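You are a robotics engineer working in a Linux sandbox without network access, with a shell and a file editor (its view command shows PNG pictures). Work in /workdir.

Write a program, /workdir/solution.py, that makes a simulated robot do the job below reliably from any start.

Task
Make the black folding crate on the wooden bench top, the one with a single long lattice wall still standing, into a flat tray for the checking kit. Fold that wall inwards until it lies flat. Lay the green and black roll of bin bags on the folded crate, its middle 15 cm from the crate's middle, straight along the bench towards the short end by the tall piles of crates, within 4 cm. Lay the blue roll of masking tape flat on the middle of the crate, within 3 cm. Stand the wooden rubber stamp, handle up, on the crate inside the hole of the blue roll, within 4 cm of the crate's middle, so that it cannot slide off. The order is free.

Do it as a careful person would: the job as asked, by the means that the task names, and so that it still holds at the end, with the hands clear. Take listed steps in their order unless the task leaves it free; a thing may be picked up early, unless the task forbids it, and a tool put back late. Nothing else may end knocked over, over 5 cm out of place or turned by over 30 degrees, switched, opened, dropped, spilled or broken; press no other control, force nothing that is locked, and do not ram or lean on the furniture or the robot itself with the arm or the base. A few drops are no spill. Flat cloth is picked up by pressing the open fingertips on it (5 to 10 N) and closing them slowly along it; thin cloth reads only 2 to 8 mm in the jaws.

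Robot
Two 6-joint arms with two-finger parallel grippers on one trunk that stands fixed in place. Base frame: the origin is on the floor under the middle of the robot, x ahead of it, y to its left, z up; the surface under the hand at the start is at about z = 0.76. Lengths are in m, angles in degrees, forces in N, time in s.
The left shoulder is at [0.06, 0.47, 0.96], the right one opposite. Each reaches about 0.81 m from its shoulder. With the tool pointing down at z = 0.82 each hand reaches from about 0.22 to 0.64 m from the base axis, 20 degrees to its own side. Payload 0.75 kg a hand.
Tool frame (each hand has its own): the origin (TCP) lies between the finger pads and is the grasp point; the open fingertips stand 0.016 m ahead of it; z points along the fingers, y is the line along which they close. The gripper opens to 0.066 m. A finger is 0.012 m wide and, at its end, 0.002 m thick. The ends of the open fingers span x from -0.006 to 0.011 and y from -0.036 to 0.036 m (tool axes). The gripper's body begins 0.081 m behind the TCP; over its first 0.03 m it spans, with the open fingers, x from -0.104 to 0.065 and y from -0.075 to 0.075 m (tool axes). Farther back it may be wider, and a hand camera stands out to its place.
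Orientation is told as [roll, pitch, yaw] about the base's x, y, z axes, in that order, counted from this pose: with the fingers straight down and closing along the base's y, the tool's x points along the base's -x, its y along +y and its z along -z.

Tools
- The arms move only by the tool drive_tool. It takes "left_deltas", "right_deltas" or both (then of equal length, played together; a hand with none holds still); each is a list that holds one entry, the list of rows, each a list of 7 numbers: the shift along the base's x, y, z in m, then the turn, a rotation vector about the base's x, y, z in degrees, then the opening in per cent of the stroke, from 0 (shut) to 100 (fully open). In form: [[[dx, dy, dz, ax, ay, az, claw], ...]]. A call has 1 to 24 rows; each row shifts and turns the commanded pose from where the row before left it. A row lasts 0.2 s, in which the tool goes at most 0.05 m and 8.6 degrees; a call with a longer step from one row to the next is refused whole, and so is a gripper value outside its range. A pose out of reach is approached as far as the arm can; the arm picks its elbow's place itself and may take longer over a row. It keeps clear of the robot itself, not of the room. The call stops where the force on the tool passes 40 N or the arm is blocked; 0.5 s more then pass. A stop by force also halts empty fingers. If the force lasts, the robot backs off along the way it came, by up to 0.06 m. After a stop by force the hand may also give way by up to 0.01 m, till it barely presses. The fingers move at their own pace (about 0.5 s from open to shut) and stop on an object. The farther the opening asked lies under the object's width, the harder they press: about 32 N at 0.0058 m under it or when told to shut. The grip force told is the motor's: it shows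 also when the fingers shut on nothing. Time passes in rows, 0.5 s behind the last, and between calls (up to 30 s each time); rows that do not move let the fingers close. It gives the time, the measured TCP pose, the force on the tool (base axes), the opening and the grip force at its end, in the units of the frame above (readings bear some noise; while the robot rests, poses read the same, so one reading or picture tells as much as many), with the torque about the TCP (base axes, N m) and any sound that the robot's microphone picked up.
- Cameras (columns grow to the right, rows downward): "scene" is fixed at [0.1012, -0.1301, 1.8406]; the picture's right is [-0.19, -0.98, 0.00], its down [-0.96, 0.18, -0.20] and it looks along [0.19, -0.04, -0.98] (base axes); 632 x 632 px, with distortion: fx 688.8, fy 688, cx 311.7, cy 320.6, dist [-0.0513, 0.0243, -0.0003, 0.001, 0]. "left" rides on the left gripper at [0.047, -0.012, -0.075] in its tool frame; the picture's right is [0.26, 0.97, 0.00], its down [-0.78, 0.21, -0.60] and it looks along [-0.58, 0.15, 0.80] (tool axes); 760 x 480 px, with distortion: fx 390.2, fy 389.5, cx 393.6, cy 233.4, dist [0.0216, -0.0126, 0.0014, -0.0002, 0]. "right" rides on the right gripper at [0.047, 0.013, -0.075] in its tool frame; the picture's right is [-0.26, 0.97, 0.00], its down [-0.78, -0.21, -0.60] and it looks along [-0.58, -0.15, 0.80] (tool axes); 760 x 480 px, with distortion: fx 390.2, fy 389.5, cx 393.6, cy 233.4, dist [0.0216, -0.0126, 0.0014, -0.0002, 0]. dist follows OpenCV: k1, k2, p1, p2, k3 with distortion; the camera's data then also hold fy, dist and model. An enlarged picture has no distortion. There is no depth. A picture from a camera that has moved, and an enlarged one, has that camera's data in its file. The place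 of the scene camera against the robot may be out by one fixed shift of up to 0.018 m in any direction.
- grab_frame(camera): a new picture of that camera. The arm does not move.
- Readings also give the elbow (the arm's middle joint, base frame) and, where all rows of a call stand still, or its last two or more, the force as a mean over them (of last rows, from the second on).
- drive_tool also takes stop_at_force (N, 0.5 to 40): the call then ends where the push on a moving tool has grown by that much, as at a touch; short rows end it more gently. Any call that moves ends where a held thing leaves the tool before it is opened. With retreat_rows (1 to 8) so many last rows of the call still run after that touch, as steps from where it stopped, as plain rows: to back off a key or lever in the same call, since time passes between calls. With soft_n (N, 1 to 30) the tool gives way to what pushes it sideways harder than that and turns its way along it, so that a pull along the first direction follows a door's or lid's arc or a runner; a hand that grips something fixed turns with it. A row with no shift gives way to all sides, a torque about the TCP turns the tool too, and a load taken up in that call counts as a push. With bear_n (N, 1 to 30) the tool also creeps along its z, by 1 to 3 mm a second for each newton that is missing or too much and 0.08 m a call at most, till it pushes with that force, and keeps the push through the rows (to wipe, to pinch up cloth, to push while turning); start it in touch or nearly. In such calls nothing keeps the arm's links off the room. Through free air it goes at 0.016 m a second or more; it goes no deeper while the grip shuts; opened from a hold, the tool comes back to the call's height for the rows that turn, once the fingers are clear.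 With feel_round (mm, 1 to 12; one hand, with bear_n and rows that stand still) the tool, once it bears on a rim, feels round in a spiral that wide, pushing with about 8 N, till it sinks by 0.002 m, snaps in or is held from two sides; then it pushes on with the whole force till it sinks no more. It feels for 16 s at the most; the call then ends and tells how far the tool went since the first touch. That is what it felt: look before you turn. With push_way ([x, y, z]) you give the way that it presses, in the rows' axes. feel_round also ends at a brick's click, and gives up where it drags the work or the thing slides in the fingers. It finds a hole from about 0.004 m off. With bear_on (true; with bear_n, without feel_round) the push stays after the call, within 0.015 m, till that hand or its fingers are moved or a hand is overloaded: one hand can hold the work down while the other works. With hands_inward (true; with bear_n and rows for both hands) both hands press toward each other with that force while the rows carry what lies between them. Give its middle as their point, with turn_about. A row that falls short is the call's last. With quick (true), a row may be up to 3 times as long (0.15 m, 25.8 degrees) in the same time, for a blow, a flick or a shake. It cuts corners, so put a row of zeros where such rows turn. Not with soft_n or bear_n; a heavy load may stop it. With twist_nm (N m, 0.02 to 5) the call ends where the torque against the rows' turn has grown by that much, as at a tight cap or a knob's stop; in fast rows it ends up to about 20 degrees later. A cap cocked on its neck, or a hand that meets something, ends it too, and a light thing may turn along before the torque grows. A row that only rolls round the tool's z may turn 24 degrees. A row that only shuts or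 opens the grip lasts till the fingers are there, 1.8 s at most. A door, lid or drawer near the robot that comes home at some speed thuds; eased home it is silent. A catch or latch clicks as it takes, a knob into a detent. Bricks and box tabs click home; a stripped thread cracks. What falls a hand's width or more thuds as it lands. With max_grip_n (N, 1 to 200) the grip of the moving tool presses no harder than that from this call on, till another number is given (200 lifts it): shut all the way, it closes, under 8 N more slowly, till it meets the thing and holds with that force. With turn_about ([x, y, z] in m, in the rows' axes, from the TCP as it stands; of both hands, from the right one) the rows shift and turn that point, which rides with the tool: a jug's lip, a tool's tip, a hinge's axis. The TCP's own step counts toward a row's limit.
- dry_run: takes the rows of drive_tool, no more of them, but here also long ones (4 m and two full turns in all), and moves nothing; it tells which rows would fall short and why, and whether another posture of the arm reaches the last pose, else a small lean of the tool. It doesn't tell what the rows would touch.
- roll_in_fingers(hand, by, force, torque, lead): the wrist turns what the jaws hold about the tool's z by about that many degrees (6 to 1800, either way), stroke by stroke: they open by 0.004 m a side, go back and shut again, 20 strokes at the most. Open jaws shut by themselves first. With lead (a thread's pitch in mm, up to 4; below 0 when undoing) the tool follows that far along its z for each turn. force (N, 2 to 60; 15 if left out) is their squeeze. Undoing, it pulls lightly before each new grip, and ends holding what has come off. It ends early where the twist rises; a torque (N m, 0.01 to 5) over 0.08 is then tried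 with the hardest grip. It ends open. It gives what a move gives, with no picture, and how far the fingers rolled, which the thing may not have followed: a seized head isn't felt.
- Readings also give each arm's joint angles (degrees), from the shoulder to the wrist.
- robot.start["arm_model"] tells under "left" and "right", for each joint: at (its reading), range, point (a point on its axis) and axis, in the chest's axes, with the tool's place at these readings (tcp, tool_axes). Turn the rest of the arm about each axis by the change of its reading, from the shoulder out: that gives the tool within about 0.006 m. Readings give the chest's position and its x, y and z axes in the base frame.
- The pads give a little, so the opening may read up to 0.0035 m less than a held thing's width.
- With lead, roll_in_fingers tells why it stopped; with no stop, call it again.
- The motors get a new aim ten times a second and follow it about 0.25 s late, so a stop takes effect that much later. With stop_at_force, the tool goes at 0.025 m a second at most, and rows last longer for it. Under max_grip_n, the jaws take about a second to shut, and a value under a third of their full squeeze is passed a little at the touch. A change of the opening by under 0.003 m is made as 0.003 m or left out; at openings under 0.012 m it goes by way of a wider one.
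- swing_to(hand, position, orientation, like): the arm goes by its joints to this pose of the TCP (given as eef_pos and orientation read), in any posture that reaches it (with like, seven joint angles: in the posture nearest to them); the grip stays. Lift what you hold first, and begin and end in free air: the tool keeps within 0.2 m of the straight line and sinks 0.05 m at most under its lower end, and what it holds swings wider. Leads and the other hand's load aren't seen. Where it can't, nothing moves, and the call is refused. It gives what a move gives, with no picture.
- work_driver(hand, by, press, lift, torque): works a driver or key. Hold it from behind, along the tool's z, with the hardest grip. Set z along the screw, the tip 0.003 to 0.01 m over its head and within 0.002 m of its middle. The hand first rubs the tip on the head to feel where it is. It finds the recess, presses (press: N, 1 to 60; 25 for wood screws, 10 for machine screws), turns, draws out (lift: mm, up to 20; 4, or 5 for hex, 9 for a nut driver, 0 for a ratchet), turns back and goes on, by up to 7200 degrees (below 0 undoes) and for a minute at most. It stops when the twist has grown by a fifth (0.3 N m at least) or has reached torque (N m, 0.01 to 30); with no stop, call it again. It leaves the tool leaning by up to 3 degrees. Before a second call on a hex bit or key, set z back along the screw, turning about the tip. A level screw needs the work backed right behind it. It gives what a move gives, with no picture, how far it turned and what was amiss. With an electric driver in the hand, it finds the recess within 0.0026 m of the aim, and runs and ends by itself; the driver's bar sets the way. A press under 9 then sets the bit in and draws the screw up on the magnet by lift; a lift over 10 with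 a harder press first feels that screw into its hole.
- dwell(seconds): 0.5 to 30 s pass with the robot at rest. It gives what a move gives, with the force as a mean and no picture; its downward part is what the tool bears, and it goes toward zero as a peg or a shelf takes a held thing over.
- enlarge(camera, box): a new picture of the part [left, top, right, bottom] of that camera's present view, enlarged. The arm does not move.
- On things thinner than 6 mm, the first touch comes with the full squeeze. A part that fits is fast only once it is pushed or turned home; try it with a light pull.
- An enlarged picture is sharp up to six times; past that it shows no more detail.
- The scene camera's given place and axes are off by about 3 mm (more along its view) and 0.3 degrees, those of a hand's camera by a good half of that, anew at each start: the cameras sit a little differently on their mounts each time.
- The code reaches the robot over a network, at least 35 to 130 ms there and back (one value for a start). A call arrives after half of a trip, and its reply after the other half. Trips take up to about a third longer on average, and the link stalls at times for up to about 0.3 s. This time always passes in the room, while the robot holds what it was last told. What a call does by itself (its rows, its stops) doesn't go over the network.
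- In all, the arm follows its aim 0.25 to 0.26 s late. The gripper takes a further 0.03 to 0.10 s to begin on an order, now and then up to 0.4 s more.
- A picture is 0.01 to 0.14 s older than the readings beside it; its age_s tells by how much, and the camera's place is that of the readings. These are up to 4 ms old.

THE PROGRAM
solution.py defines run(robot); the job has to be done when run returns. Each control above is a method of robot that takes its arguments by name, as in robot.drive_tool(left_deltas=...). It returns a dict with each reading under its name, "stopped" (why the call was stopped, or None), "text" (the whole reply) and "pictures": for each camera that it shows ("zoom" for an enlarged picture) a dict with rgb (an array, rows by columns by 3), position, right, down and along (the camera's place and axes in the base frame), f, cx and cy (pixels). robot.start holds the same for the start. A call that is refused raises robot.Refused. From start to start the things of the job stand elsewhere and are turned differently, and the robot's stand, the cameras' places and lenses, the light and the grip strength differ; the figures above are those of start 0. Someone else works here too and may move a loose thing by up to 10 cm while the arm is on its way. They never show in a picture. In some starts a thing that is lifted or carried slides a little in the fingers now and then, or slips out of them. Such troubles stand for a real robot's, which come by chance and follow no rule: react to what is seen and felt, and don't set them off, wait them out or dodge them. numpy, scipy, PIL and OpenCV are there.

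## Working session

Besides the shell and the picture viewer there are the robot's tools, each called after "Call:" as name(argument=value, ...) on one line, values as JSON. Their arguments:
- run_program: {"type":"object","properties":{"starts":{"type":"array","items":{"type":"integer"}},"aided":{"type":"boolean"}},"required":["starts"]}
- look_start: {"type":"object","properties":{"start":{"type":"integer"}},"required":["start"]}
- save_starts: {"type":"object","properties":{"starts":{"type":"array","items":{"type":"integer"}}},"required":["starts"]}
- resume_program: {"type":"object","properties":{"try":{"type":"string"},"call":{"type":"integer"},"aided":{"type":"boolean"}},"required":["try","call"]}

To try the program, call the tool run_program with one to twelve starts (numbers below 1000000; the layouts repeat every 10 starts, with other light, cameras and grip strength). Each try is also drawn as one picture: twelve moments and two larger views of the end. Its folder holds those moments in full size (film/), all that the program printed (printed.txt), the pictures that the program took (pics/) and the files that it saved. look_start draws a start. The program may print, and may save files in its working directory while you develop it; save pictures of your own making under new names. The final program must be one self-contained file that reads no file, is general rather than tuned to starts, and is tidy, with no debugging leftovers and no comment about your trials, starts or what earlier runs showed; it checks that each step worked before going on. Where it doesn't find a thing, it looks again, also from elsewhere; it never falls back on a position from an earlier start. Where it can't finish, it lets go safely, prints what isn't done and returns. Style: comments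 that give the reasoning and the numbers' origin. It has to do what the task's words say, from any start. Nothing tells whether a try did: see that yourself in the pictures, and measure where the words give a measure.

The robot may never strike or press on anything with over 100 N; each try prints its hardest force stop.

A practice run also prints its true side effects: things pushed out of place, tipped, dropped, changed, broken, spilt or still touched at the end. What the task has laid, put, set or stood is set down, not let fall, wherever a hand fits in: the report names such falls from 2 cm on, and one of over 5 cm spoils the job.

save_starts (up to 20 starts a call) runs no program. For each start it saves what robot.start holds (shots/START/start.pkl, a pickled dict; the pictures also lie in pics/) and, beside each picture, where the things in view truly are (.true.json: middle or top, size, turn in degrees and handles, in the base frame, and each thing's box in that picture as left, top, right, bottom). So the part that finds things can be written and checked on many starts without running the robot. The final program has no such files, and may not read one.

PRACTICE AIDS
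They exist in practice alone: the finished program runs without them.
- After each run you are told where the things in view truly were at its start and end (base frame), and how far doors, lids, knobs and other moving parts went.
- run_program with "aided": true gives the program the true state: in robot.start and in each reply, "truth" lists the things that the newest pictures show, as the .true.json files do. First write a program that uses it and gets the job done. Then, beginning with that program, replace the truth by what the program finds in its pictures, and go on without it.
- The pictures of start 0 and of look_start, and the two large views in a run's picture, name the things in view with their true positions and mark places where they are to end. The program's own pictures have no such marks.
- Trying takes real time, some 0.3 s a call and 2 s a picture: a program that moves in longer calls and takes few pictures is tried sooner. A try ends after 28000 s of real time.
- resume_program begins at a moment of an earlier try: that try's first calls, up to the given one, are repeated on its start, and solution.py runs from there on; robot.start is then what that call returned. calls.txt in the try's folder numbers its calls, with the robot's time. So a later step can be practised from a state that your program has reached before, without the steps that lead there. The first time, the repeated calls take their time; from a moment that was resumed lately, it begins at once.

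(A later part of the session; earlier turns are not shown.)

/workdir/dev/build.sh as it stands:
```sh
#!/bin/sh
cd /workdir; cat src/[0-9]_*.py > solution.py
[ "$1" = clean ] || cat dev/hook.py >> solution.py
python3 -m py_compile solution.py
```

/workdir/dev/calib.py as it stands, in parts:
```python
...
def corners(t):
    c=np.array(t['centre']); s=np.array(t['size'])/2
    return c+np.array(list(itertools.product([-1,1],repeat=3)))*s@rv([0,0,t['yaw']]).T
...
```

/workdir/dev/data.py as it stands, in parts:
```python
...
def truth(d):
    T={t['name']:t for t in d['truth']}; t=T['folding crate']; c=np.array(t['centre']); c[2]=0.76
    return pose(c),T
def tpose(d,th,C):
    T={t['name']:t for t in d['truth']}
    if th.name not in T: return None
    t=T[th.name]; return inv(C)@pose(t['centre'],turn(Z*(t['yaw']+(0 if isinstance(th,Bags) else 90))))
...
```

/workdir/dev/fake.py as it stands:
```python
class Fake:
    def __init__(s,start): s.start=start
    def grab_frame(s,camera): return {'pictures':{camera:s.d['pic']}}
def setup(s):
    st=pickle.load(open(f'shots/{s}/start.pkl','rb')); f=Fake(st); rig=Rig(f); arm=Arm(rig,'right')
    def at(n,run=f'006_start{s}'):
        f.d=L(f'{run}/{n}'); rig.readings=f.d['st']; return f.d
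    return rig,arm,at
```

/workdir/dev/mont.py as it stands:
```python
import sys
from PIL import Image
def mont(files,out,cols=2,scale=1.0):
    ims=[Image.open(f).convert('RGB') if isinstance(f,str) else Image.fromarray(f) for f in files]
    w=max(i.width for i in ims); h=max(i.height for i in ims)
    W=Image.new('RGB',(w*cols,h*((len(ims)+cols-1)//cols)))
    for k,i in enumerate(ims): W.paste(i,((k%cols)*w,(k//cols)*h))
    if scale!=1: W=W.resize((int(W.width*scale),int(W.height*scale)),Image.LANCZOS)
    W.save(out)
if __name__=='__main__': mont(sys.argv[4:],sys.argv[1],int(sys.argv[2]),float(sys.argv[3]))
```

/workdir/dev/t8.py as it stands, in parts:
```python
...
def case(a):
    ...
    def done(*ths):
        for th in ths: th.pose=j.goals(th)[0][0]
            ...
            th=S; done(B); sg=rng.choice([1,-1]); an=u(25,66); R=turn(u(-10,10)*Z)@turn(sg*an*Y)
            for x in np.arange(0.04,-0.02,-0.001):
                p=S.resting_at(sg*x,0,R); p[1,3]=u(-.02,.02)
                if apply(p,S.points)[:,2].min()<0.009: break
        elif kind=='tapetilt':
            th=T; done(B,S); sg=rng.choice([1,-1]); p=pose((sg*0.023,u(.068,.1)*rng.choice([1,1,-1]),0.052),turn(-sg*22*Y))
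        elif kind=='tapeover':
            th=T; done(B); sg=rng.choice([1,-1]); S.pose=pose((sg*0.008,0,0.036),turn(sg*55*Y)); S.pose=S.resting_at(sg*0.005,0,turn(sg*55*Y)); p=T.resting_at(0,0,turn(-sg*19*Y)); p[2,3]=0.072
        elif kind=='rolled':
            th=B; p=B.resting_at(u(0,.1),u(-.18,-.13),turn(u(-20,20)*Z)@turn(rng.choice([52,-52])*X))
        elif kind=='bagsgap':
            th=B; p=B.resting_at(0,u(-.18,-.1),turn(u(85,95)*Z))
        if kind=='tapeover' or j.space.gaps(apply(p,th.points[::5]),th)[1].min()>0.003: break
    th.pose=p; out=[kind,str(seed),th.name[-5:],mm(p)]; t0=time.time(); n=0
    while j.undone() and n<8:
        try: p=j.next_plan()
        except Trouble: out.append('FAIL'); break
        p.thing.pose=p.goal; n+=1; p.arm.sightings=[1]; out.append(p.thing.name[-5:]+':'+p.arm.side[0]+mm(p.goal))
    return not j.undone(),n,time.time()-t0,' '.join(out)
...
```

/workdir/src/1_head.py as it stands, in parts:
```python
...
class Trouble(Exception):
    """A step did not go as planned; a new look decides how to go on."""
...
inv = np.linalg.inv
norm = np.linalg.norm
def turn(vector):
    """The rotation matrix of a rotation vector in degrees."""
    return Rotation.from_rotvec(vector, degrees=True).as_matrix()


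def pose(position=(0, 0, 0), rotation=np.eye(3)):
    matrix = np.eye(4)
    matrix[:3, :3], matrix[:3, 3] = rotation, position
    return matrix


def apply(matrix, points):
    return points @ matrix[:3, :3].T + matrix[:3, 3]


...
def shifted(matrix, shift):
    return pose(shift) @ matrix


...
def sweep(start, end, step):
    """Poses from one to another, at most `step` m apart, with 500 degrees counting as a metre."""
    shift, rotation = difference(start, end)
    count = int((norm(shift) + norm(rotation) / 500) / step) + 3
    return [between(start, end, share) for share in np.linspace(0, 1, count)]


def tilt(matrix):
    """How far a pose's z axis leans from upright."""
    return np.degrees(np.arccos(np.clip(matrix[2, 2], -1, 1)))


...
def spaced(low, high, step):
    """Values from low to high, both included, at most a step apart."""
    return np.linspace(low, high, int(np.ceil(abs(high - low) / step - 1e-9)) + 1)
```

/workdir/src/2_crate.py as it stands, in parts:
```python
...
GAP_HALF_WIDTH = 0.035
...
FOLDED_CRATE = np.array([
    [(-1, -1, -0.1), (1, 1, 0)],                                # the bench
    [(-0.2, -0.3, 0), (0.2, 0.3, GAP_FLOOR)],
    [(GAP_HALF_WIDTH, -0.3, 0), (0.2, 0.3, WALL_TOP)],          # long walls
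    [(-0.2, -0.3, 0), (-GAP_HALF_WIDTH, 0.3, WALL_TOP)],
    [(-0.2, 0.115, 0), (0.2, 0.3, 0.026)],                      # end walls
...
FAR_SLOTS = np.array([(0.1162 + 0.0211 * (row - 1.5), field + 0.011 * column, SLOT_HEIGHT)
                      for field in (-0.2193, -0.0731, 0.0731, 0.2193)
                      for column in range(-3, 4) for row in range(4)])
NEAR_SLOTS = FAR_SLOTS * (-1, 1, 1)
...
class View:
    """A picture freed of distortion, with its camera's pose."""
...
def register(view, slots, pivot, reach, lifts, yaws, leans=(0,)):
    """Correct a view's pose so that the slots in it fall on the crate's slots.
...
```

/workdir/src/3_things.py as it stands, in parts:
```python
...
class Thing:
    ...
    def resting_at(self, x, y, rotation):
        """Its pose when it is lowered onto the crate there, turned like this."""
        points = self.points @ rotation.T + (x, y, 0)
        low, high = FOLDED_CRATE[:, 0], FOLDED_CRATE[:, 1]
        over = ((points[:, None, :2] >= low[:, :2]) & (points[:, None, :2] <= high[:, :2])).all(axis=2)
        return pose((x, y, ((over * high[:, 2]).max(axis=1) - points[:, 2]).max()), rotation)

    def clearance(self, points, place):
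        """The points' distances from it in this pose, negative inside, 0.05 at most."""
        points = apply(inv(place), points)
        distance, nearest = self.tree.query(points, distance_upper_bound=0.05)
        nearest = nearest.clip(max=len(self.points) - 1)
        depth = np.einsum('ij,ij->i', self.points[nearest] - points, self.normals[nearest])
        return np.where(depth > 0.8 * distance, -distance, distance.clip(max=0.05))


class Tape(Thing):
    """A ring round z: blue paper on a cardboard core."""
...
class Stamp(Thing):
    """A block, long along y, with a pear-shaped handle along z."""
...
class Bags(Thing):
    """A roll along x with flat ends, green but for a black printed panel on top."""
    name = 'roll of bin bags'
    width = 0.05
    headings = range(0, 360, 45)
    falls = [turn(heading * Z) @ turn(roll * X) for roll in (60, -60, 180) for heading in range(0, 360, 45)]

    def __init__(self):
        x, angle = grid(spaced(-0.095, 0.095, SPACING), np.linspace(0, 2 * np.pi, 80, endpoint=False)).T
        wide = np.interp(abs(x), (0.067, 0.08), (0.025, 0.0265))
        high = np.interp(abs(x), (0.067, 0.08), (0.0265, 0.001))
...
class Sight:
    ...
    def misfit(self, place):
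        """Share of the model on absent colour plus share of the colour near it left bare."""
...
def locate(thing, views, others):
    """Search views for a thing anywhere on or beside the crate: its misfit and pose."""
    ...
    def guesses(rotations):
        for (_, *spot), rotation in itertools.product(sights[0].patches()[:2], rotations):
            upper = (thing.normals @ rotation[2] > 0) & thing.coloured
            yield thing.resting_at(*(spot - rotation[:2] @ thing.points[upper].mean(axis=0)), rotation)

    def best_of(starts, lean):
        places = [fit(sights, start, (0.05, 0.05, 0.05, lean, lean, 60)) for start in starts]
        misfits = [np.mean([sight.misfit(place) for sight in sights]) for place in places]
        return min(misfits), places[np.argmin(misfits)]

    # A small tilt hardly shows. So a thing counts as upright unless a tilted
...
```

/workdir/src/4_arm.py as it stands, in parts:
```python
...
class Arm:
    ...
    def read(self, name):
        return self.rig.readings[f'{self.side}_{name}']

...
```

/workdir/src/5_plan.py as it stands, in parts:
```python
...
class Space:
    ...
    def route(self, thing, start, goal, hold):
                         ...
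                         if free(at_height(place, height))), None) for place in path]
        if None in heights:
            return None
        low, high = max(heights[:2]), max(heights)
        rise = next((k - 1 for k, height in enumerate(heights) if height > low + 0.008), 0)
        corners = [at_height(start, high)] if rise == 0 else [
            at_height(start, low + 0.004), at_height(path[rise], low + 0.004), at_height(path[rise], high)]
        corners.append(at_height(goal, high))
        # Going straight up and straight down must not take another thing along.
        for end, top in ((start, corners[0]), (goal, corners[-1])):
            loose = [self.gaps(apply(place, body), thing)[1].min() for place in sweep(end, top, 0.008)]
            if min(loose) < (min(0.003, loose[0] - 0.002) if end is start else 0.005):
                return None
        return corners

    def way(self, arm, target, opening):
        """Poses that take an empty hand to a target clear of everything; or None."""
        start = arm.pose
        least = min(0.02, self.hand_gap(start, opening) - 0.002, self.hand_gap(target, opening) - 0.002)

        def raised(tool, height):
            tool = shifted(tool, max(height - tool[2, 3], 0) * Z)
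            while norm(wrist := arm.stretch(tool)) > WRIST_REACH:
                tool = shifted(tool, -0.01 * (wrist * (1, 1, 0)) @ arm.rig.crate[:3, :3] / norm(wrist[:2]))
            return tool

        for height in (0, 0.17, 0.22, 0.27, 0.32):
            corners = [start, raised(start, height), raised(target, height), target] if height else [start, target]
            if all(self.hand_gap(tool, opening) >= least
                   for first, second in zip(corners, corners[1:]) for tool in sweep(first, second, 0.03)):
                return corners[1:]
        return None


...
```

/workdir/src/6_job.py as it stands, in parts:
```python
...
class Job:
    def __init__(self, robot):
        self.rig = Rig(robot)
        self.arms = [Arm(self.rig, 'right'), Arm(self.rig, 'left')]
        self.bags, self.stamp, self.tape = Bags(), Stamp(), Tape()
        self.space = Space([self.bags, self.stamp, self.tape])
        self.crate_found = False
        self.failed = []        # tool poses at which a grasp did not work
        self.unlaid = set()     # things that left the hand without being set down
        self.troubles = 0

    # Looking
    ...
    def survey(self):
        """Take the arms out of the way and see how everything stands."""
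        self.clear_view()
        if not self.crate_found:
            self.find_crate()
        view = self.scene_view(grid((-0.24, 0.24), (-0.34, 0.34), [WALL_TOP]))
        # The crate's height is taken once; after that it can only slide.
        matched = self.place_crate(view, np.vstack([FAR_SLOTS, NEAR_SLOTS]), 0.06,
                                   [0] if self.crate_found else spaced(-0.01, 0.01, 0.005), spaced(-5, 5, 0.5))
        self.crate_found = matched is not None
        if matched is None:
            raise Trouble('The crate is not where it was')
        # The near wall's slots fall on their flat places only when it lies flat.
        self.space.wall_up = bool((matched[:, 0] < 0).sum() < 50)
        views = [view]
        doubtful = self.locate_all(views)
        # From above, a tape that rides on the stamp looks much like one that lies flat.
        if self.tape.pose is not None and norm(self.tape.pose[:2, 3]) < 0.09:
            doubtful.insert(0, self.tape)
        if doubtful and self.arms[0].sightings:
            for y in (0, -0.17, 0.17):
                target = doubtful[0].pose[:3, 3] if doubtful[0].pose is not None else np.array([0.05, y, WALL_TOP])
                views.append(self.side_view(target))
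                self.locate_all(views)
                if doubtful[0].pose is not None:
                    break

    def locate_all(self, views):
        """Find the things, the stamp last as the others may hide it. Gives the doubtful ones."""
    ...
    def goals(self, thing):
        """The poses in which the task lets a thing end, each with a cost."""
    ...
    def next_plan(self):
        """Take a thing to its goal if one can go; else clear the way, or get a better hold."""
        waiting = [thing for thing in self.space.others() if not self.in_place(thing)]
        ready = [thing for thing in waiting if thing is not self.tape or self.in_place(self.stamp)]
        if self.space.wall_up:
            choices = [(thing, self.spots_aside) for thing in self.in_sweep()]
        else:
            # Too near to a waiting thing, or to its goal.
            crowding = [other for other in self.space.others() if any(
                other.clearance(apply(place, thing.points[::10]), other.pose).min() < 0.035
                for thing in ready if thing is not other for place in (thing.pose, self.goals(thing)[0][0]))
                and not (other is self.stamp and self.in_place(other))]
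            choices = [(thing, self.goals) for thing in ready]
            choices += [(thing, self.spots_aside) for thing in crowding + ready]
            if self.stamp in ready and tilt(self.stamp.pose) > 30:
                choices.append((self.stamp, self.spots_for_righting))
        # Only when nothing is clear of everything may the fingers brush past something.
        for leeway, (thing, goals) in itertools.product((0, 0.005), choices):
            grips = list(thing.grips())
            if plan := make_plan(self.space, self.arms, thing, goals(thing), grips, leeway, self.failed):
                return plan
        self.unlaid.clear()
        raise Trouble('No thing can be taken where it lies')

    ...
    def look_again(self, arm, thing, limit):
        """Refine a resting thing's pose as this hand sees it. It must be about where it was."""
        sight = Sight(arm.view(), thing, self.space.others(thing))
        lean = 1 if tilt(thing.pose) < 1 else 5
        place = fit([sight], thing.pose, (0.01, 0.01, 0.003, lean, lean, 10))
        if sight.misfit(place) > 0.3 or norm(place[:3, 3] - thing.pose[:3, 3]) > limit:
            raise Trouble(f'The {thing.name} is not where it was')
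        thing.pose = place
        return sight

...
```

```bash
cd /workdir && sed -n '/#137 take/,$p' runs/016_start31/log.txt | cut -c1-220; grep -A3 SABOTAGE runs/016_start31/log.txt | head -1; sed -n '/plan cpu 8.3/p' runs/016_start31/log.txt | cut -c150-; for r in 014_start18 016_start30 016_start32 016_start33 016_start34 016_start36 016_start39; do echo == $r; sed -n '/SABOTAGE/,$p' runs/$r/log.txt | grep -v '^    #\| OK$\|slots\|done' | head -5| cut -c1-130 | sed 's/roll of bin //; s/rubber //; s/masking //'; done
```

```text
  #137 take done
    #138 rest (7 -8 55|0 -0 2) 0.00 true(7 -8 55|yaw -86 tilt 0)
    #138 hand (7 -8 55|0 -0 2) 0.00 true(7 -8 55|yaw -86 tilt 0)
    #141 hand (6 -7 103|-0 0 2) 0.00 true(7 -7 102|yaw -86 tilt 0)
    #143 hand (2 4 104|-0 -0 0) 0.00 true(3 4 104|yaw -88 tilt 0)
    #144 ABOVE (3 4 103|-0 -0 0) 0.00 true(3 4 104|yaw -88 tilt 0)
  #152 set_down done
  #159 slots (-50 -50 165|-0 1 40) [36, 54, 61, 66, 47, 47] [1.3 0.9 1.1 0.9 0.9 0.9] [-0.4 -0.6  0.5  1.8 -0.4 -0.6] [-6.3 -2.4  6.2]
#159 t=247 survey cpu 8 crate (417 -165 768|-0 -0 0) wall_up False moved [1. 0. 0.] -0.0
    roll of bin bags (3 -150 68|0 -0 1) 0.00 true(4 -149 69|yaw 1 tilt 2) OK
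    rubber stamp (3 3 47|-0 0 4) 0.01 true(4 4 47|yaw -86 tilt 0) OK
    masking tape (4 5 55|0 -0 1) 0.00 true(6 5 54|yaw -88 tilt 0) OK
  SABOTAGE masking tape 0.018 0.026 0.115 (0, 0, 0)
', ['(6 -7 103|0 0 2)', '(3 3 103|0 0 0)'])
== 014_start18
  SABOTAGE tape -0.03 -0.02 0.115 (0, 0, 0)
#158 t=224 survey cpu 7 crate (423 -147 767|-0 -0 -0) wall_up False moved [-1. -2.  0.] -0.0
    tape (-15 -13 55|-0 -0 1) 0.00 true(-14 -14 54|yaw -93 tilt 0) 
  plan cpu 11.2 tape ('right', 'take', '(-2 -58 65|2 -14 16)', 'd 0.405', 'goal', '(-0 2 55|0 0 0)', 'put', '(12 -44 64|2 
#197 t=285 survey cpu 7 crate (423 -147 767|-0 -0 -0) wall_up False moved [-1. -2.  0.] -0.0
== 016_start30
  SABOTAGE tape 0.028 0.04 0.115 (0, 0, 0)
#141 t=218 survey cpu 10 crate (425 -138 764|0 0 0) wall_up False moved [2. 1. 0.] -0.0
    tape (25 50 76|-21 13 -10) 0.00 true(25 49 77|yaw -86 tilt 25) 
  plan cpu 6.5 tape ('right', 'take', '(45 11 96|-12 -10 23)', 'd 0.539', 'goal', '(-0 -2 55|0 0 -15)', 'put', '(12 -47 64
#172 t=273 survey cpu 9 crate (425 -138 764|0 0 0) wall_up False moved [2. 1. 0.] -0.0
== 016_start32
  SABOTAGE tape 0.036 0.052 0.115 (0, 0, 0)
#151 t=216 survey cpu 7 crate (396 -164 764|0 0 -0) wall_up False moved [3. 4. 0.] -0.0
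    tape (44 73 55|0 -0 -5) 0.01 true(42 73 54|yaw -88 tilt 0) 
  plan cpu 11.8 tape ('right', 'take', '(14 109 64|5 -13 39)', 'd 0.489', 'goal', '(3 9 55|0 0 -30)', 'put', '(-9 54 64|2 
#191 t=283 survey cpu 8 crate (396 -164 764|0 0 -0) wall_up False moved [3. 4. 0.] -0.0
== 016_start33
== 016_start34
  SABOTAGE stamp 0.036 0.0 0.099 (0, 0, 0)
#92 t=147 survey cpu 2 crate (436 -129 763|-0 0 -0) wall_up False moved [-2. -1.  0.] -0.0
    stamp (36 1 81|0 -0 -0) 0.00 true(36 1 81|yaw -90 tilt 0) 
    tape (105 150 55|-0 0 0) 0.00 true(105 150 55|yaw -90 tilt 0) 
  plan cpu 0.2 stamp ('right', 'take', '(36 1 100|5 -11 45)', 'd 0.505', 'goal', '(0 0 47|0 0 0)', 'put', '(0 0 66|5 -11 45
== 016_start36
  SABOTAGE stamp 0.028 0.0 0.099 (0, 0, 0)
#96 t=161 survey cpu 15 crate (399 -177 768|-0 0 1) wall_up False moved [2. 0. 0.] -0.0
    stamp (-16 -1 44|2 -49 5) 0.01 true(-17 -1 44|yaw -84 tilt 47) 
    tape (105 149 54|0 -0 1) 0.00 true(103 151 54|yaw -90 tilt 0) 
  plan cpu 2.2 stamp ('right', 'take', '(-33 -3 63|1 -25 5)', 'd 0.370', 'goal', '(0 0 47|0 0 0)', 'put', '(3 0 73|0 24 0)'
== 016_start39
  SABOTAGE stamp 0.04 0.0 0.1 (0, -15, 0)
#100 t=148 survey cpu 3 crate (444 -164 766|-0 -0 0) wall_up False moved [0. 0. 0.] -0.0
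    stamp (49 2 81|0 0 1) 0.00 true(50 2 81|yaw -89 tilt 0) 
    tape (104 150 55|-0 0 1) 0.00 true(105 150 54|yaw -90 tilt 0) 
  plan cpu 0.2 stamp ('right', 'take', '(49 2 100|5 -11 46)', 'd 0.490', 'goal', '(0 0 47|0 0 0)', 'put', '(0 0 66|5 -11 45
```

```bash
cd /workdir && cat > dev/ed.py <<'E'
def edit(p,*pairs):
    s=open(p).read()
    for old,new in pairs:
        assert s.count(old)==1,(s.count(old),old); s=s.replace(old,new)
    open(p,'w').write(s)
E
python3 - <<'E'
exec(open('dev/ed.py').read())
edit('src/3_things.py',
('''    def clearance(self, points, place):
''','''    def topples(self, place):
        """Whether its middle lies beyond all the points at which it rests on the crate."""
        points = apply(place, self.points)
        feet = (points - place[:3, 3])[clearance(points, FOLDED_CRATE) < 0.002, :2]
        return not ((feet < 0).any(axis=0) & (feet > 0).any(axis=0)).all()

    def clearance(self, points, place):
'''),
('''            yield thing.resting_at(*(spot - rotation[:2] @ thing.points[upper].mean(axis=0)), rotation)
''','''            x, y = spot - rotation[:2] @ thing.points[upper].mean(axis=0)
            place, centred = thing.resting_at(x, y, rotation), thing.resting_at(0, y, rotation)
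            yield place
            # From above, a thing in the gap looks much like one on the wall beside it.
            if abs(x) < GAP_HALF_WIDTH and centred[2, 3] < place[2, 3] - 0.005:
                yield centred
'''),
('''        misfits = [np.mean([sight.misfit(place) for sight in sights]) for place in places]
''','''        misfits = [np.mean([sight.misfit(place) for sight in sights])
                   + 0.1 * (tilt(place) < 1 and thing.topples(place)) for place in places]
'''))
edit('src/6_job.py',
('''        self.troubles = 0
''','''        self.missed = []        # things that a hand did not find as reckoned
        self.troubles = 0
'''),
('''        doubtful = self.locate_all(views)
''','''        doubtful, self.missed = self.missed + self.locate_all(views), []
'''),
('''            raise Trouble(f'The {thing.name} is not where it was')
''','''            self.missed.append(thing)
            raise Trouble(f'The {thing.name} is not where it was')
'''))
E
cat > dev/t9.py <<'E'
# re-locate things in saved survey pictures and compare with truth
exec(open('dev/data.py').read())
import re
from multiprocessing import Pool
def mm(T): return '(%s|%s)'%(' '.join('%.0f'%v for v in T[:3,3]*1000),' '.join('%.0f'%v for v in Rotation.from_matrix(T[:3,:3]).as_rotvec(degrees=True)))
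def one(f):
    d=pickle.load(open(f,'rb')); v=View(d['pic']); v.pose=inv(d['crate'])@v.pose
    register(v,np.vstack([FAR_SLOTS,NEAR_SLOTS]),0*Z,0.06,[0],spaced(-5,5,.5))
    C,T=truth(d); found=[]; out=[]
    for th in (Tape(),Bags(),Stamp()):
        m,p=locate(th,[v],found); th.pose=p
        if p is not None: found.append(th)
        tp=tpose(d,th,C)
        if tp is None: continue
        e=99 if p is None else norm(p[:3,3]-tp[:3,3])*1000
        if e>4 or m>0.04: out.append('%s %s m%.2f true %s tilt %d'%(th.name[-5:],p is not None and mm(p),m,mm(tp),T[th.name]['tilt']))
    return f,out
fs=[]
for r in sys.argv[1:]:
  for run in sorted(glob.glob('runs/'+r)):
    for f in sorted(glob.glob(run+'/p*.pkl')):
        d=pickle.load(open(f,'rb'))
        if d['pic']['position'][2]>1.5 and 900<d['pic']['f']<1300 and d['st']['right_eef_pos'][1]<-0.5: fs.append(f)
print(len(fs))
with Pool(2) as P:
    for f,o in P.map(one,fs):
        if o: print(f[5:],o)
E
time OMP_NUM_THREADS=1 python3 dev/t9.py '016_*' '014_start15'
```

```text
23
016_start30/p138.pkl [' tape (21 53 55|-0 0 -4) m0.04 true (25 49 77|0 0 4) tilt 25']
real	0m42.530s
user	1m15.477s
sys	0m1.559s
```

```bash
cd /workdir && sed -i "s/900<d\['pic'\]\['f'\]<1300/d['pic']['f']>720/" dev/t9.py && time OMP_NUM_THREADS=1 python3 dev/t9.py '016_*' '014_start15'
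```

```text
89
016_start30/p138.pkl [' tape (21 53 55|-0 0 -4) m0.04 true (25 49 77|0 0 4) tilt 25']
016_start33/p173.pkl [' tape (-109 82 55|-0 0 -2) m0.10 true (-104 80 71|0 0 10) tilt 2']
real	2m18.422s
user	4m22.782s
sys	0m4.084s
```

```bash
cd /workdir && grep -v '^    #.* \(rest\|hand\)' runs/016_start33/log.txt | grep -v ' OK$\|slots' | sed -n '/plan cpu.*tape/,$p' | cut -c1-200 | sed 's/roll of bin //; s/rubber //; s/masking //'
```

```text
  plan cpu 4.4 tape ('right', 'take', '(127 109 64|11 -41 28)', 'd 0.538', 'goal', '(3 3 55|0 0 -30)', 'put', '(3 -44 64|-0 -42 -0)', 'open 44 38', ['(104 150 75|0 0 -1)', '(79 113 75|0 0 -8)'
  #123 take done
  #127 back_off done
#130 t=196 survey cpu 3 crate (431 -142 768|0 0 0) wall_up False moved [3. 0. 0.] -0.0
    tape (93 213 55|0 0 0) 0.00 true(93 214 54|yaw -92 tilt 0) 
  plan cpu 0.0 tape None
  plan cpu 2.3 tape ('left', 'take', '(53 190 64|-15 -25 -59)', 'd 0.510', 'goal', '(-105 80 55|0 0 0)', 'put', '(-146 57 64|-15 -25 -59)', 'open 44 38', ['(93 213 71|0 0 0)', '(-105 80 71|0 0
#144 t=225 survey cpu 3 crate (431 -142 768|0 0 0) wall_up False moved [3. 0. 0.] -0.0
    tape (93 213 55|0 0 -0) 0.00 true(93 214 54|yaw -92 tilt 0) 
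  plan cpu 0.0 tape None
  plan cpu 2.2 tape ('left', 'take', '(48 201 65|-18 -24 -73)', 'd 0.517', 'goal', '(-105 80 55|0 0 0)', 'put', '(-150 68 64|-18 -24 -73)', 'open 44 38', ['(93 213 71|0 0 -0)', '(-105 80 71|0 
  #154 take done
    #173 ABOVE (-104 80 69|-0 0 -0) 0.00 true(-104 80 71|yaw -80 tilt 2)
  #180 set_down done
#183 t=276 survey cpu 3 crate (431 -142 768|0 0 0) wall_up False moved [3. 0. 0.] -0.0
    tape (-107 77 55|0 0 1) 0.00 true(-107 77 54|yaw -80 tilt 0) 
  plan cpu 7.0 tape ('right', 'take', '(-83 37 64|4 -14 31)', 'd 0.426', 'goal', '(3 2 55|0 0 -15)', 'put', '(16 -43 64|2 -14 15)', 'open 44 28', ['(-107 77 75|0 0 1)', '(-70 52 75|0 0 -4)', '
  #192 take done
  #198 TROUBLE in carry The right hand stopped in row 1 (right hand): the held thing left the tool; the commanded pose is now the measured one
  #200 back_off done
#203 t=312 survey cpu 2 crate (431 -142 768|0 0 0) wall_up False moved [3. 0. 0.] -0.0
    tape (-71 57 55|0 0 0) 0.00 true(-70 57 54|yaw -87 tilt 0) 
  plan cpu 9.9 tape ('right', 'take', '(-47 16 64|4 -14 30)', 'd 0.434', 'goal', '(3 2 55|0 0 -15)', 'put', '(16 -43 64|2 -14 15)', 'open 44 28', ['(-71 57 107|0 0 0)', '(-62 51 107|0 0 -1)', 
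  #212 take done
  plan cpu 0.7 tape ('right', 'take', '(-47 19 117|4 -14 31)', 'd 0.446', 'goal', '(3 2 55|0 0 -15)', 'put', '(12 -42 73|3 -13 15)', 'open 0 38', ['(-66 58 110|-1 -1 -0)', '(-52 47 110|-1 -1 -
    #228 ABOVE (3 6 118|0 0 -15) 0.00 true(3 5 122|yaw -106 tilt 4)
  #241 set_down done
#247 t=378 survey cpu 8 crate (431 -142 768|0 0 0) wall_up False moved [3. 0. 0.] -0.0
```

```bash
cd /workdir; sh dev/build.sh && cat >> solution.py <<'E'
SAB={1:[(2,0.003,0.003,0.125,(0,0,0))],7:[(1,0.022,0.0,0.099,(0,0,0))],8:[(1,0.0,0.0,0.11,(0,0,0))],0:[(2,0.04,0.005,0.115,(0,0,0))]}
E
```

```text
(no output)
```

Call:
run_program(starts=[31,37,38,30], aided=true)

```text
start 31: the program ran to its end; ended at 273 s after 173 calls; force stops 0; side effects: tape was dropped, not set down; masking tape was let fall 5 cm into its place; picture: runs/017_start31/film.png
truly, at the start (base frame, m): side flap middle [0.239, -0.164, 0.858], turned to 90.0 degrees (shut 0.0, open 90.0); roll of bin bags middle [0.544, -0.345, 0.829], turned 0.0 degrees; folding crate middle [0.424, -0.164, 0.782], turned -90.0 degrees; masking tape middle [0.529, -0.014, 0.814], turned -90.0 degrees; rubber stamp middle [0.544, -0.164, 0.841], turned -90.0 degrees; end flap middle [0.424, 0.039, 0.777], turned to -0.0 degrees (shut 0.0, open 90.0); release bar middle [0.424, -0.022, 0.779], slid to -0.0 (shut 0.0, open 0.007); side flap middle [0.529, -0.164, 0.794], turned to -0.0 degrees (shut 0.0, open 90.0); end flap middle [0.424, -0.368, 0.777], turned to -0.0 degrees (shut 0.0, open 90.0); release bar middle [0.424, -0.306, 0.779], slid to -0.0 (shut 0.0, open 0.007); red tape scrap middle [0.562, 0.172, 0.765], its own corners [[0.589, 0.2, 0.774], [0.526, 0.154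, 0.76], [0.535, 0.141, 0.76], [0.596, 0.193, 0.761]], 97% lying open; clamshell lid middle [0.78, 0.06, 1.026], turned to 180.0 degrees (shut 0.0, open 180.0); clamshell lid middle [0.78, 0.06, 1.02], turned to 180.0 degrees (shut 0.0, open 180.0); clamshell lid middle [0.78, 0.06, 1.031], turned to 180.0 degrees (shut 0.0, open 180.0); clamshell lid middle [0.78, 0.06, 1.037], turned to 180.0 degrees (shut 0.0, open 180.0); clamshell lid middle [0.78, 0.06, 1.043], turned to 180.0 degrees (shut 0.0, open 180.0)
truly, at the end (base frame, m): side flap middle [0.321, -0.163, 0.794], turned to -0.0 degrees (shut 0.0, open 90.0); roll of bin bags middle [0.431, -0.311, 0.829], turned 0.0 degrees; folding crate middle [0.426, -0.163, 0.782], turned -90.0 degrees; masking tape middle [0.43, -0.161, 0.814], turned -89.0 degrees; rubber stamp middle [0.428, -0.162, 0.807], turned -90.0 degrees; marker pen middle [0.4, 0.5, 0.769], turned 0.0 degrees; scrap tub middle [0.35, 0.815, 0.825], turned -88.0 degrees; end flap middle [0.426, -0.367, 0.777], turned to -0.0 degrees (shut 0.0, open 90.0); release bar middle [0.426, -0.305, 0.779], slid to -0.0 (shut 0.0, open 0.007)
truly, parts that move: side flap turns from 0 (shut) to 90 (open) degrees: 90 at the start, 90 to 90 on the way, 90 at the end; end flap turns from 0 (shut) to 90 (open) degrees: -0 at the start, -0 to -0 on the way, -0 at the end; release bar slides from 0 (shut) to 7 (open) mm: -0 at the start, -0 to -0 on the way, -0 at the end; side flap turns from 0 (shut) to 90 (open) degrees: -0 at the start, -0 to -0 on the way, -0 at the end; end flap turns from 0 (shut) to 90 (open) degrees: -0 at the start, -0 to -0 on the way, -0 at the end; clamshell lid turns from 0 (shut) to 180 (open) degrees: 180 at the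 start, 180 to 180 on the way, 180 at the end; clamshell lid turns from 0 (shut) to 180 (open) degrees: 180 at the start, 180 to 180 on the way, 180 at the end; clamshell lid turns from 0 (shut) to 180 (open) degrees: 180 at the start, 180 to 180 on the way, 180 at the end
sabotage.
The wall lies flat and the kit is in place.

start 37: the program ran to its end; ended at 260 s after 176 calls; force stops 0; side effects: none; picture: runs/017_start37/film.png
truly, at the start (base frame, m): side flap middle [0.241, -0.127, 0.858], turned to 90.0 degrees (shut 0.0, open 90.0); roll of bin bags middle [0.546, -0.308, 0.829], turned 0.0 degrees; folding crate middle [0.426, -0.127, 0.782], turned -90.0 degrees; masking tape middle [0.531, 0.023, 0.814], turned -90.0 degrees; rubber stamp middle [0.546, -0.127, 0.841], turned -90.0 degrees; release bar middle [0.426, 0.015, 0.779], slid to -0.0 (shut 0.0, open 0.007); end flap middle [0.426, -0.33, 0.777], turned to -0.0 degrees (shut 0.0, open 90.0); end flap middle [0.426, 0.076, 0.777], turned to -0.0 degrees (shut 0.0, open 90.0); release bar middle [0.426, -0.269, 0.779], slid to -0.0 (shut 0.0, open 0.007); side flap middle [0.531, -0.127, 0.794], turned to -0.0 degrees (shut 0.0, open 90.0); red tape scrap middle [0.562, 0.222, 0.765], its own corners [[0.589, 0.25, 0.774], [0.526, 0.204, 0.76], [0.535, 0.191, 0.76], [0.596, 0.243, 0.761]], 97% lying open
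truly, at the end (base frame, m): side flap middle [0.321, -0.127, 0.794], turned to -0.0 degrees (shut 0.0, open 90.0); roll of bin bags middle [0.435, -0.275, 0.829], turned 0.0 degrees; folding crate middle [0.426, -0.127, 0.782], turned -90.0 degrees; masking tape middle [0.423, -0.122, 0.814], turned -100.0 degrees; rubber stamp middle [0.424, -0.123, 0.807], turned -90.0 degrees; marker pen middle [0.4, 0.55, 0.769], turned 0.0 degrees; end flap middle [0.426, -0.33, 0.777], turned to -0.0 degrees (shut 0.0, open 90.0)
truly, parts that move: side flap turns from 0 (shut) to 90 (open) degrees: 90 at the start, -0 to 90 on the way, -0 at the end; release bar slides from 0 (shut) to 7 (open) mm: -0 at the start, -0 to -0 on the way, -0 at the end; end flap turns from 0 (shut) to 90 (open) degrees: -0 at the start, -0 to -0 on the way, -0 at the end; end flap turns from 0 (shut) to 90 (open) degrees: -0 at the start, -0 to -0 on the way, -0 at the end; side flap turns from 0 (shut) to 90 (open) degrees: -0 at the start, -0 to -0 on the way, -0 at the end; side flap turns from 0 (shut) to 90 (open) degrees: 90 at the start, -0 to 90 on the way, -0 at the end; end flap turns from 0 (shut) to 90 (open) degrees: -0 at the start, -0 to -0 on the way, -0 at the end; labelled clamshell lid turns from 0 (shut) to 180 (open) degrees: 180.6 at the start, 180.6 to 180.6 on the way, 180.6 at the end
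sabotage.
The wall lies flat and the kit is in place.

start 38: the program ran to its end; ended at 274 s after 182 calls; force stops 0; side effects: rubber stamp was let fall 4 cm into its place; picture: runs/017_start38/film.png
truly, at the start (base frame, m): side flap middle [0.244, -0.148, 0.858], turned to 90.0 degrees (shut 0.0, open 90.0); roll of bin bags middle [0.549, -0.329, 0.829], turned 0.0 degrees; folding crate middle [0.429, -0.148, 0.782], turned -90.0 degrees; masking tape middle [0.534, 0.002, 0.814], turned -90.0 degrees; rubber stamp middle [0.549, -0.148, 0.841], turned -90.0 degrees; release bar middle [0.429, -0.006, 0.779], slid to -0.0 (shut 0.0, open 0.007); end flap middle [0.429, 0.055, 0.777], turned to -0.0 degrees (shut 0.0, open 90.0); side flap middle [0.534, -0.148, 0.794], turned to -0.0 degrees (shut 0.0, open 90.0); end flap middle [0.429, -0.351, 0.777], turned to -0.0 degrees (shut 0.0, open 90.0); release bar middle [0.429, -0.29, 0.779], slid to -0.0 (shut 0.0, open 0.007); red tape scrap middle [0.562, 0.222, 0.765], its own corners [[0.589, 0.25, 0.774], [0.526, 0.204, 0.76], [0.535, 0.191, 0.76], [0.596, 0.243, 0.761]], 97% lying open
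truly, at the end (base frame, m): side flap middle [0.322, -0.15, 0.794], turned to -0.0 degrees (shut 0.0, open 90.0); roll of bin bags middle [0.436, -0.3, 0.829], turned 0.0 degrees; folding crate middle [0.427, -0.15, 0.782], turned -90.0 degrees; masking tape middle [0.427, -0.146, 0.814], turned -90.0 degrees; rubber stamp middle [0.425, -0.147, 0.807], turned -89.0 degrees; end flap middle [0.428, -0.354, 0.777], turned to -0.0 degrees (shut 0.0, open 90.0); release bar middle [0.428, -0.292, 0.779], slid to -0.0 (shut 0.0, open 0.007)
truly, parts that move: side flap turns from 0 (shut) to 90 (open) degrees: 90 at the start, 71.6 to 90 on the way, 71.6 at the end; release bar slides from 0 (shut) to 7 (open) mm: -0 at the start, -0 to -0 on the way, -0 at the end; end flap turns from 0 (shut) to 90 (open) degrees: -0 at the start, -0 to -0 on the way, -0 at the end; side flap turns from 0 (shut) to 90 (open) degrees: -0 at the start, -0 to -0 on the way, -0 at the end; end flap turns from 0 (shut) to 90 (open) degrees: -0 at the start, -0 to -0 on the way, -0 at the end; side flap turns from 0 (shut) to 90 (open) degrees: 90 at the start, -0 to 90 on the way, -0 at the end; end flap turns from 0 (shut) to 90 (open) degrees: -0 at the start, -0 to -0 on the way, -0 at the end; labelled clamshell lid turns from 0 (shut) to 180 (open) degrees: 180.6 at the start, 180.6 to 180.6 on the way, 180.6 at the end
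sabotage.
The wall lies flat and the kit is in place.

start 30: the program ran to its end; ended at 1026 s after 304 calls; force stops 0; side effects: tape doesn't lie flat; masking tape was let fall 4 cm into its place; picture: runs/017_start30/film.png
truly, at the start (base frame, m): side flap middle [0.247, -0.145, 0.858], turned to 90.0 degrees (shut 0.0, open 90.0); roll of bin bags middle [0.552, -0.326, 0.829], turned 0.0 degrees; folding crate middle [0.432, -0.145, 0.782], turned -90.0 degrees; masking tape middle [0.537, 0.005, 0.814], turned -90.0 degrees; rubber stamp middle [0.552, -0.145, 0.841], turned -90.0 degrees; release bar middle [0.432, -0.003, 0.779], slid to -0.0 (shut 0.0, open 0.007); end flap middle [0.432, 0.058, 0.777], turned to -0.0 degrees (shut 0.0, open 90.0); side flap middle [0.537, -0.145, 0.794], turned to -0.0 degrees (shut 0.0, open 90.0); release bar middle [0.432, -0.287, 0.779], slid to -0.0 (shut 0.0, open 0.007); end flap middle [0.432, -0.348, 0.777], turned to -0.0 degrees (shut 0.0, open 90.0); red tape scrap middle [0.562, 0.222, 0.765], its own corners [[0.589, 0.25, 0.774], [0.526, 0.204, 0.76], [0.535, 0.191, 0.76], [0.596, 0.243, 0.761]], 97% lying open
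truly, at the end (base frame, m): side flap middle [0.329, -0.143, 0.794], turned to -0.0 degrees (shut 0.0, open 90.0); roll of bin bags middle [0.437, -0.292, 0.829], turned 0.0 degrees; folding crate middle [0.434, -0.143, 0.782], turned -90.0 degrees; masking tape middle [0.457, -0.138, 0.811], turned -81.0 degrees; rubber stamp middle [0.435, -0.14, 0.807], turned -89.0 degrees; side flap middle [0.539, -0.143, 0.794], turned to -0.0 degrees (shut 0.0, open 90.0); release bar middle [0.435, -0.001, 0.779], slid to -0.0 (shut 0.0, open 0.007); release bar middle [0.434, -0.285, 0.779], slid to -0.0 (shut 0.0, open 0.007); end flap middle [0.435, 0.06, 0.777], turned to -0.0 degrees (shut 0.0, open 90.0); end flap middle [0.434, -0.347, 0.777], turned to -0.0 degrees (shut 0.0, open 90.0); vegetable label middle [0.768, -0.202, 0.891], turned 94.0 degrees; vegetable label middle [0.769, -0.2, 0.897], turned 100.0 degrees; vegetable label middle [0.769, -0.208, 0.915], turned 93.0 degrees; vegetable label middle [0.772, -0.208, 0.903], turned 95.0 degrees; labelled clamshell lid middle [0.772, -0.22, 0.923], turned to 180.6 degrees (shut 0.0, open 180.0); labelled clamshell lid middle [0.772, -0.22, 0.917], turned to 180.6 degrees (shut 0.0, open 180.0)
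truly, parts that move: side flap turns from 0 (shut) to 90 (open) degrees: 90 at the start, 90 to 90 on the way, 90 at the end; release bar slides from 0 (shut) to 7 (open) mm: -0 at the start, -0 to -0 on the way, -0 at the end; end flap turns from 0 (shut) to 90 (open) degrees: -0 at the start, -0 to -0 on the way, -0 at the end; side flap turns from 0 (shut) to 90 (open) degrees: -0 at the start, -0 to -0 on the way, -0 at the end; end flap turns from 0 (shut) to 90 (open) degrees: -0 at the start, -0 to -0 on the way, -0 at the end; side flap turns from 0 (shut) to 90 (open) degrees: 90 at the start, -0 to 90 on the way, -0 at the end; end flap turns from 0 (shut) to 90 (open) degrees: -0 at the start, -0 to -0 on the way, -0 at the end; labelled clamshell lid turns from 0 (shut) to 180 (open) degrees: 180.6 at the start, 180.6 to 180.6 on the way, 180.6 at the end
sabotage.
No thing can be taken where it lies.
No thing can be taken where it lies.
No thing can be taken where it lies.
No thing can be taken where it lies.
No thing can be taken where it lies.
No thing can be taken where it lies.
No thing can be taken where it lies.
No thing can be taken where it lies.
No thing can be taken where it lies.
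No thing can be taken where it lies.
No thing can be taken where it lies.
No thing can be taken where it lies.
No thing can be taken where it lies.
No thing can be taken where it lies.
No thing can be taken where it lies.
Not done: placing the masking tape
```

```bash
cd /workdir; for r in 017_start30 017_start31 017_start37 017_start38; do echo == $r; sed -n '/SABOTAGE/,$p' runs/$r/log.txt | grep -v '^    #\|bags.* OK$\|slots\|done' | head -$([ $r = 017_start30 ] && echo 12 || echo 8)| cut -c1-130 | sed 's/roll of bin //; s/rubber //; s/masking //'; done; ls runs/017_start30/pics | grep right.png | tail -3; python3 dev/mont.py /tmp/a.png 2 0.8 $(ls runs/017_start30/pics/*_right.png | tail -1) $(ls runs/017_start30/pics/*_zoom.png | tail -1)
```

```text
== 017_start30
  SABOTAGE tape 0.04 0.005 0.115 (0, 0, 0)
#138 t=225 survey cpu 15 crate (425 -137 764|-0 0 0) wall_up False moved [2. 2. 0.] -0.0
    stamp (1 4 47|0 0 2) 0.00 true(1 3 47|yaw -89 tilt 0) OK
    tape (22 5 52|11 -11 -79) 0.00 true(23 5 51|yaw -81 tilt 20) 
  plan cpu 21.1 tape None
  plan cpu 45.9 tape None
  plan cpu 27.7 tape None
  plan cpu 54.3 tape None
  #138 TROUBLE in next_plan No thing can be taken where it lies
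#145 t=271 survey cpu 16 crate (425 -137 764|0 0 0) wall_up False moved [2. 2. 0.] -0.0
    stamp (0 4 47|-0 -0 -180) 0.00 true(1 3 47|yaw -89 tilt 0) OK
    tape (22 5 51|-0 -15 2) 0.00 true(23 5 51|yaw -81 tilt 20) 
== 017_start31
  SABOTAGE tape 0.003 0.003 0.125 (0, 0, 0)
#137 t=210 survey cpu 9 crate (418 -164 768|-0 -0 0) wall_up False moved [2. 1. 0.] -0.0
    stamp (0 -0 47|0 0 1) 0.00 true(2 1 47|yaw -90 tilt 0) OK
    tape (3 0 55|0 -0 2) 0.00 true(4 0 54|yaw -89 tilt 0) 
  plan cpu 6.9 tape ('right', 'take', '(17 -45 65|2 -14 17)', 'd 0.423', 'goal', '(0 -0 55|0 0 0)', 'put', '(12 -46 64|2 -
#171 t=261 survey cpu 11 crate (418 -164 768|-0 -0 0) wall_up False moved [2. 1. 0.] -0.0
    stamp (0 0 47|-0 0 0) 0.00 true(2 1 47|yaw -90 tilt 0) OK
    tape (3 2 55|0 -0 0) 0.00 true(4 2 54|yaw -89 tilt 0) OK
== 017_start37
  SABOTAGE stamp 0.022 0.0 0.099 (0, 0, 0)
#97 t=148 survey cpu 3 crate (432 -130 764|0 0 0) wall_up False moved [0. 0. 0.] -0.0
    stamp (11 -0 47|-0 -0 5) 0.00 true(11 0 47|yaw -85 tilt 0) 
    tape (105 150 55|-0 -0 -0) 0.00 true(105 150 54|yaw -90 tilt 0) 
  plan cpu 0.2 stamp ('right', 'take', '(11 -0 66|-0 -0 50)', 'd 0.509', 'goal', '(0 0 47|0 0 0)', 'put', '(0 0 66|0 0 45)'
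#127 t=187 survey cpu 2 crate (432 -130 764|0 0 0) wall_up False moved [0. 0. 0.] -0.0
    stamp (-4 4 39|-0 -0 0) 0.00 true(-2 4 47|yaw -90 tilt 0) OK
    tape (105 150 55|-0 -0 0) 0.00 true(105 150 54|yaw -90 tilt 0) 
== 017_start38
  SABOTAGE stamp 0.0 0.0 0.11 (0, 0, 0)
#100 t=156 survey cpu 3 crate (428 -152 762|0 0 -0) wall_up False moved [-2. -2.  0.] -0.0
    stamp (-3 -2 47|0 -0 0) 0.00 true(-2 -2 47|yaw -89 tilt 0) 
    tape (105 150 55|0 -0 -0) 0.00 true(105 150 54|yaw -90 tilt 0) 
  plan cpu 0.1 stamp ('right', 'take', '(-3 -2 66|-0 -0 45)', 'd 0.490', 'goal', '(0 0 47|0 0 0)', 'put', '(0 0 66|0 0 45)'
#126 t=191 survey cpu 3 crate (428 -152 762|0 0 -0) wall_up False moved [-2. -2.  0.] -0.0
    stamp (-3 3 47|0 -0 1) 0.00 true(-2 3 47|yaw -89 tilt 0) OK
    tape (105 150 55|0 -0 -0) 0.00 true(105 150 54|yaw -90 tilt 0) 
341_right.png
344_right.png
350_right.png
```

View /tmp/a.png

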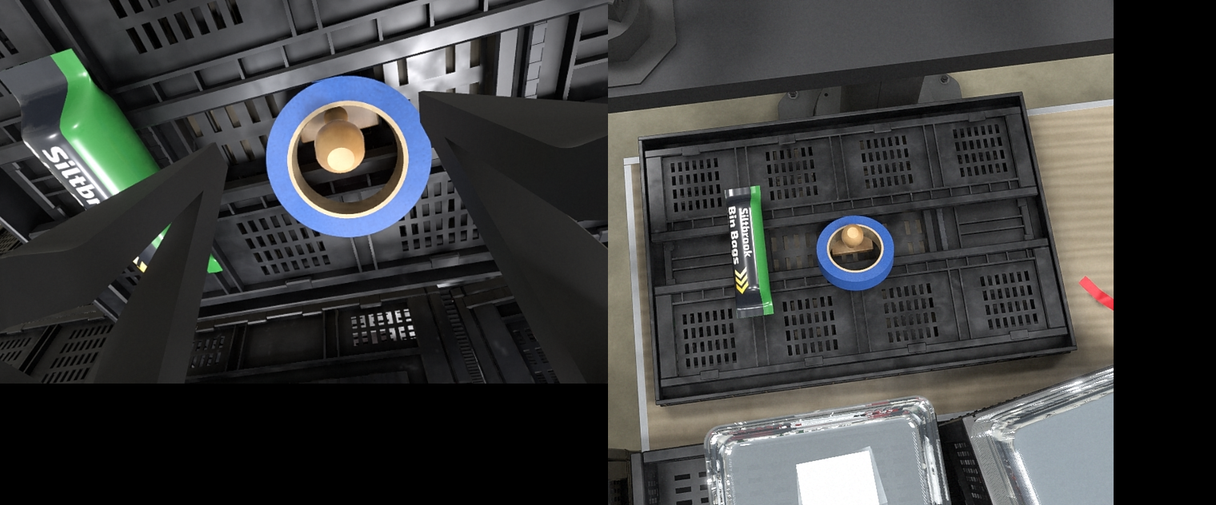

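```bash
cd /workdir && python3 - <<'E'
exec(open('dev/ed.py').read())
edit('dev/t8.py',
('''        elif kind=='rolled':''','''        elif kind=='wedged':
            th=T; done(B,S); sg=rng.choice([1,-1]); S.pose=S.resting_at(sg*u(-.001,.002),u(-.004,.004),I); p=pose((sg*0.0225,S.pose[1,3]+u(-.01,.01),0.0515),turn(-sg*u(15,21)*Y))
        elif kind=='offring':
            th=T; done(B,S); a_=u(0,6.28); p=T.resting_at(.021*np.cos(a_),.021*np.sin(a_),I)
        elif kind=='rolled':'''),
("if kind=='tapeover' or","if kind in('tapeover','wedged','offring') or"))
s=open('src/5_plan.py').read()
old=s[s.index("        # Going straight up and straight down must not"):s.index("    def way(self")]
new='''
        def gaps_along(end, top):
            return np.array([np.min(self.gaps(apply(place, body), thing), axis=1)
                             for place in sweep(end, top, 0.008)])

        # Going down and going up, it must not take another thing along.
        if gaps_along(goal, corners[-1])[:, 1].min() < 0.005:
            return None
        # A ring that lies askew round the stamp comes free only along its own axis.
        for slant in (0 * Z, start[:3, 2] * (1, 1, 0)):
            top = shifted(corners[0], slant * (corners[0][2, 3] - start[2, 3]))
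            gaps = gaps_along(start, top)
            if (gaps >= np.minimum(0.003, gaps[0] - 0.002)).all():
                return [top] + corners[1:]
        return None

'''
edit('src/5_plan.py',(old,new))
E
time OMP_NUM_THREADS=1 timeout 560 python3 dev/t8.py 6 wedged offring
```

```text
wedged solved 6 / 6 moves [1, 1, 1, 1, 1, 1] max cpu 12
offring solved 6 / 6 moves [1, 1, 1, 1, 1, 1] max cpu 9
real	0m55.286s
user	1m47.114s
sys	0m0.208s
```

```bash
cd /workdir && cp src/6_job.py /tmp/6_job_before.py && python3 - <<'E'
exec(open('dev/ed.py').read())
edit('src/6_job.py',
('''            choices = [(thing, self.goals) for thing in ready]
''','''            # What has fallen into its place was not set down there, so its step is done over.
            choices = [(thing, self.spots_aside) for thing in ready if thing in self.unlaid
                       and norm(thing.pose[:3, 3] - self.goals(thing)[0][0][:3, 3]) < 0.02]
            choices += [(thing, self.goals) for thing in ready]
'''))
E
sh dev/build.sh && cat >> solution.py <<'E'
SAB={1:[(2,0.003,0.003,0.13,(0,0,0))],0:[(2,0.04,0.005,0.115,(0,0,0))],7:[(2,-0.035,0.02,0.115,(0,0,0))]}
E
```

```text
(no output)
```

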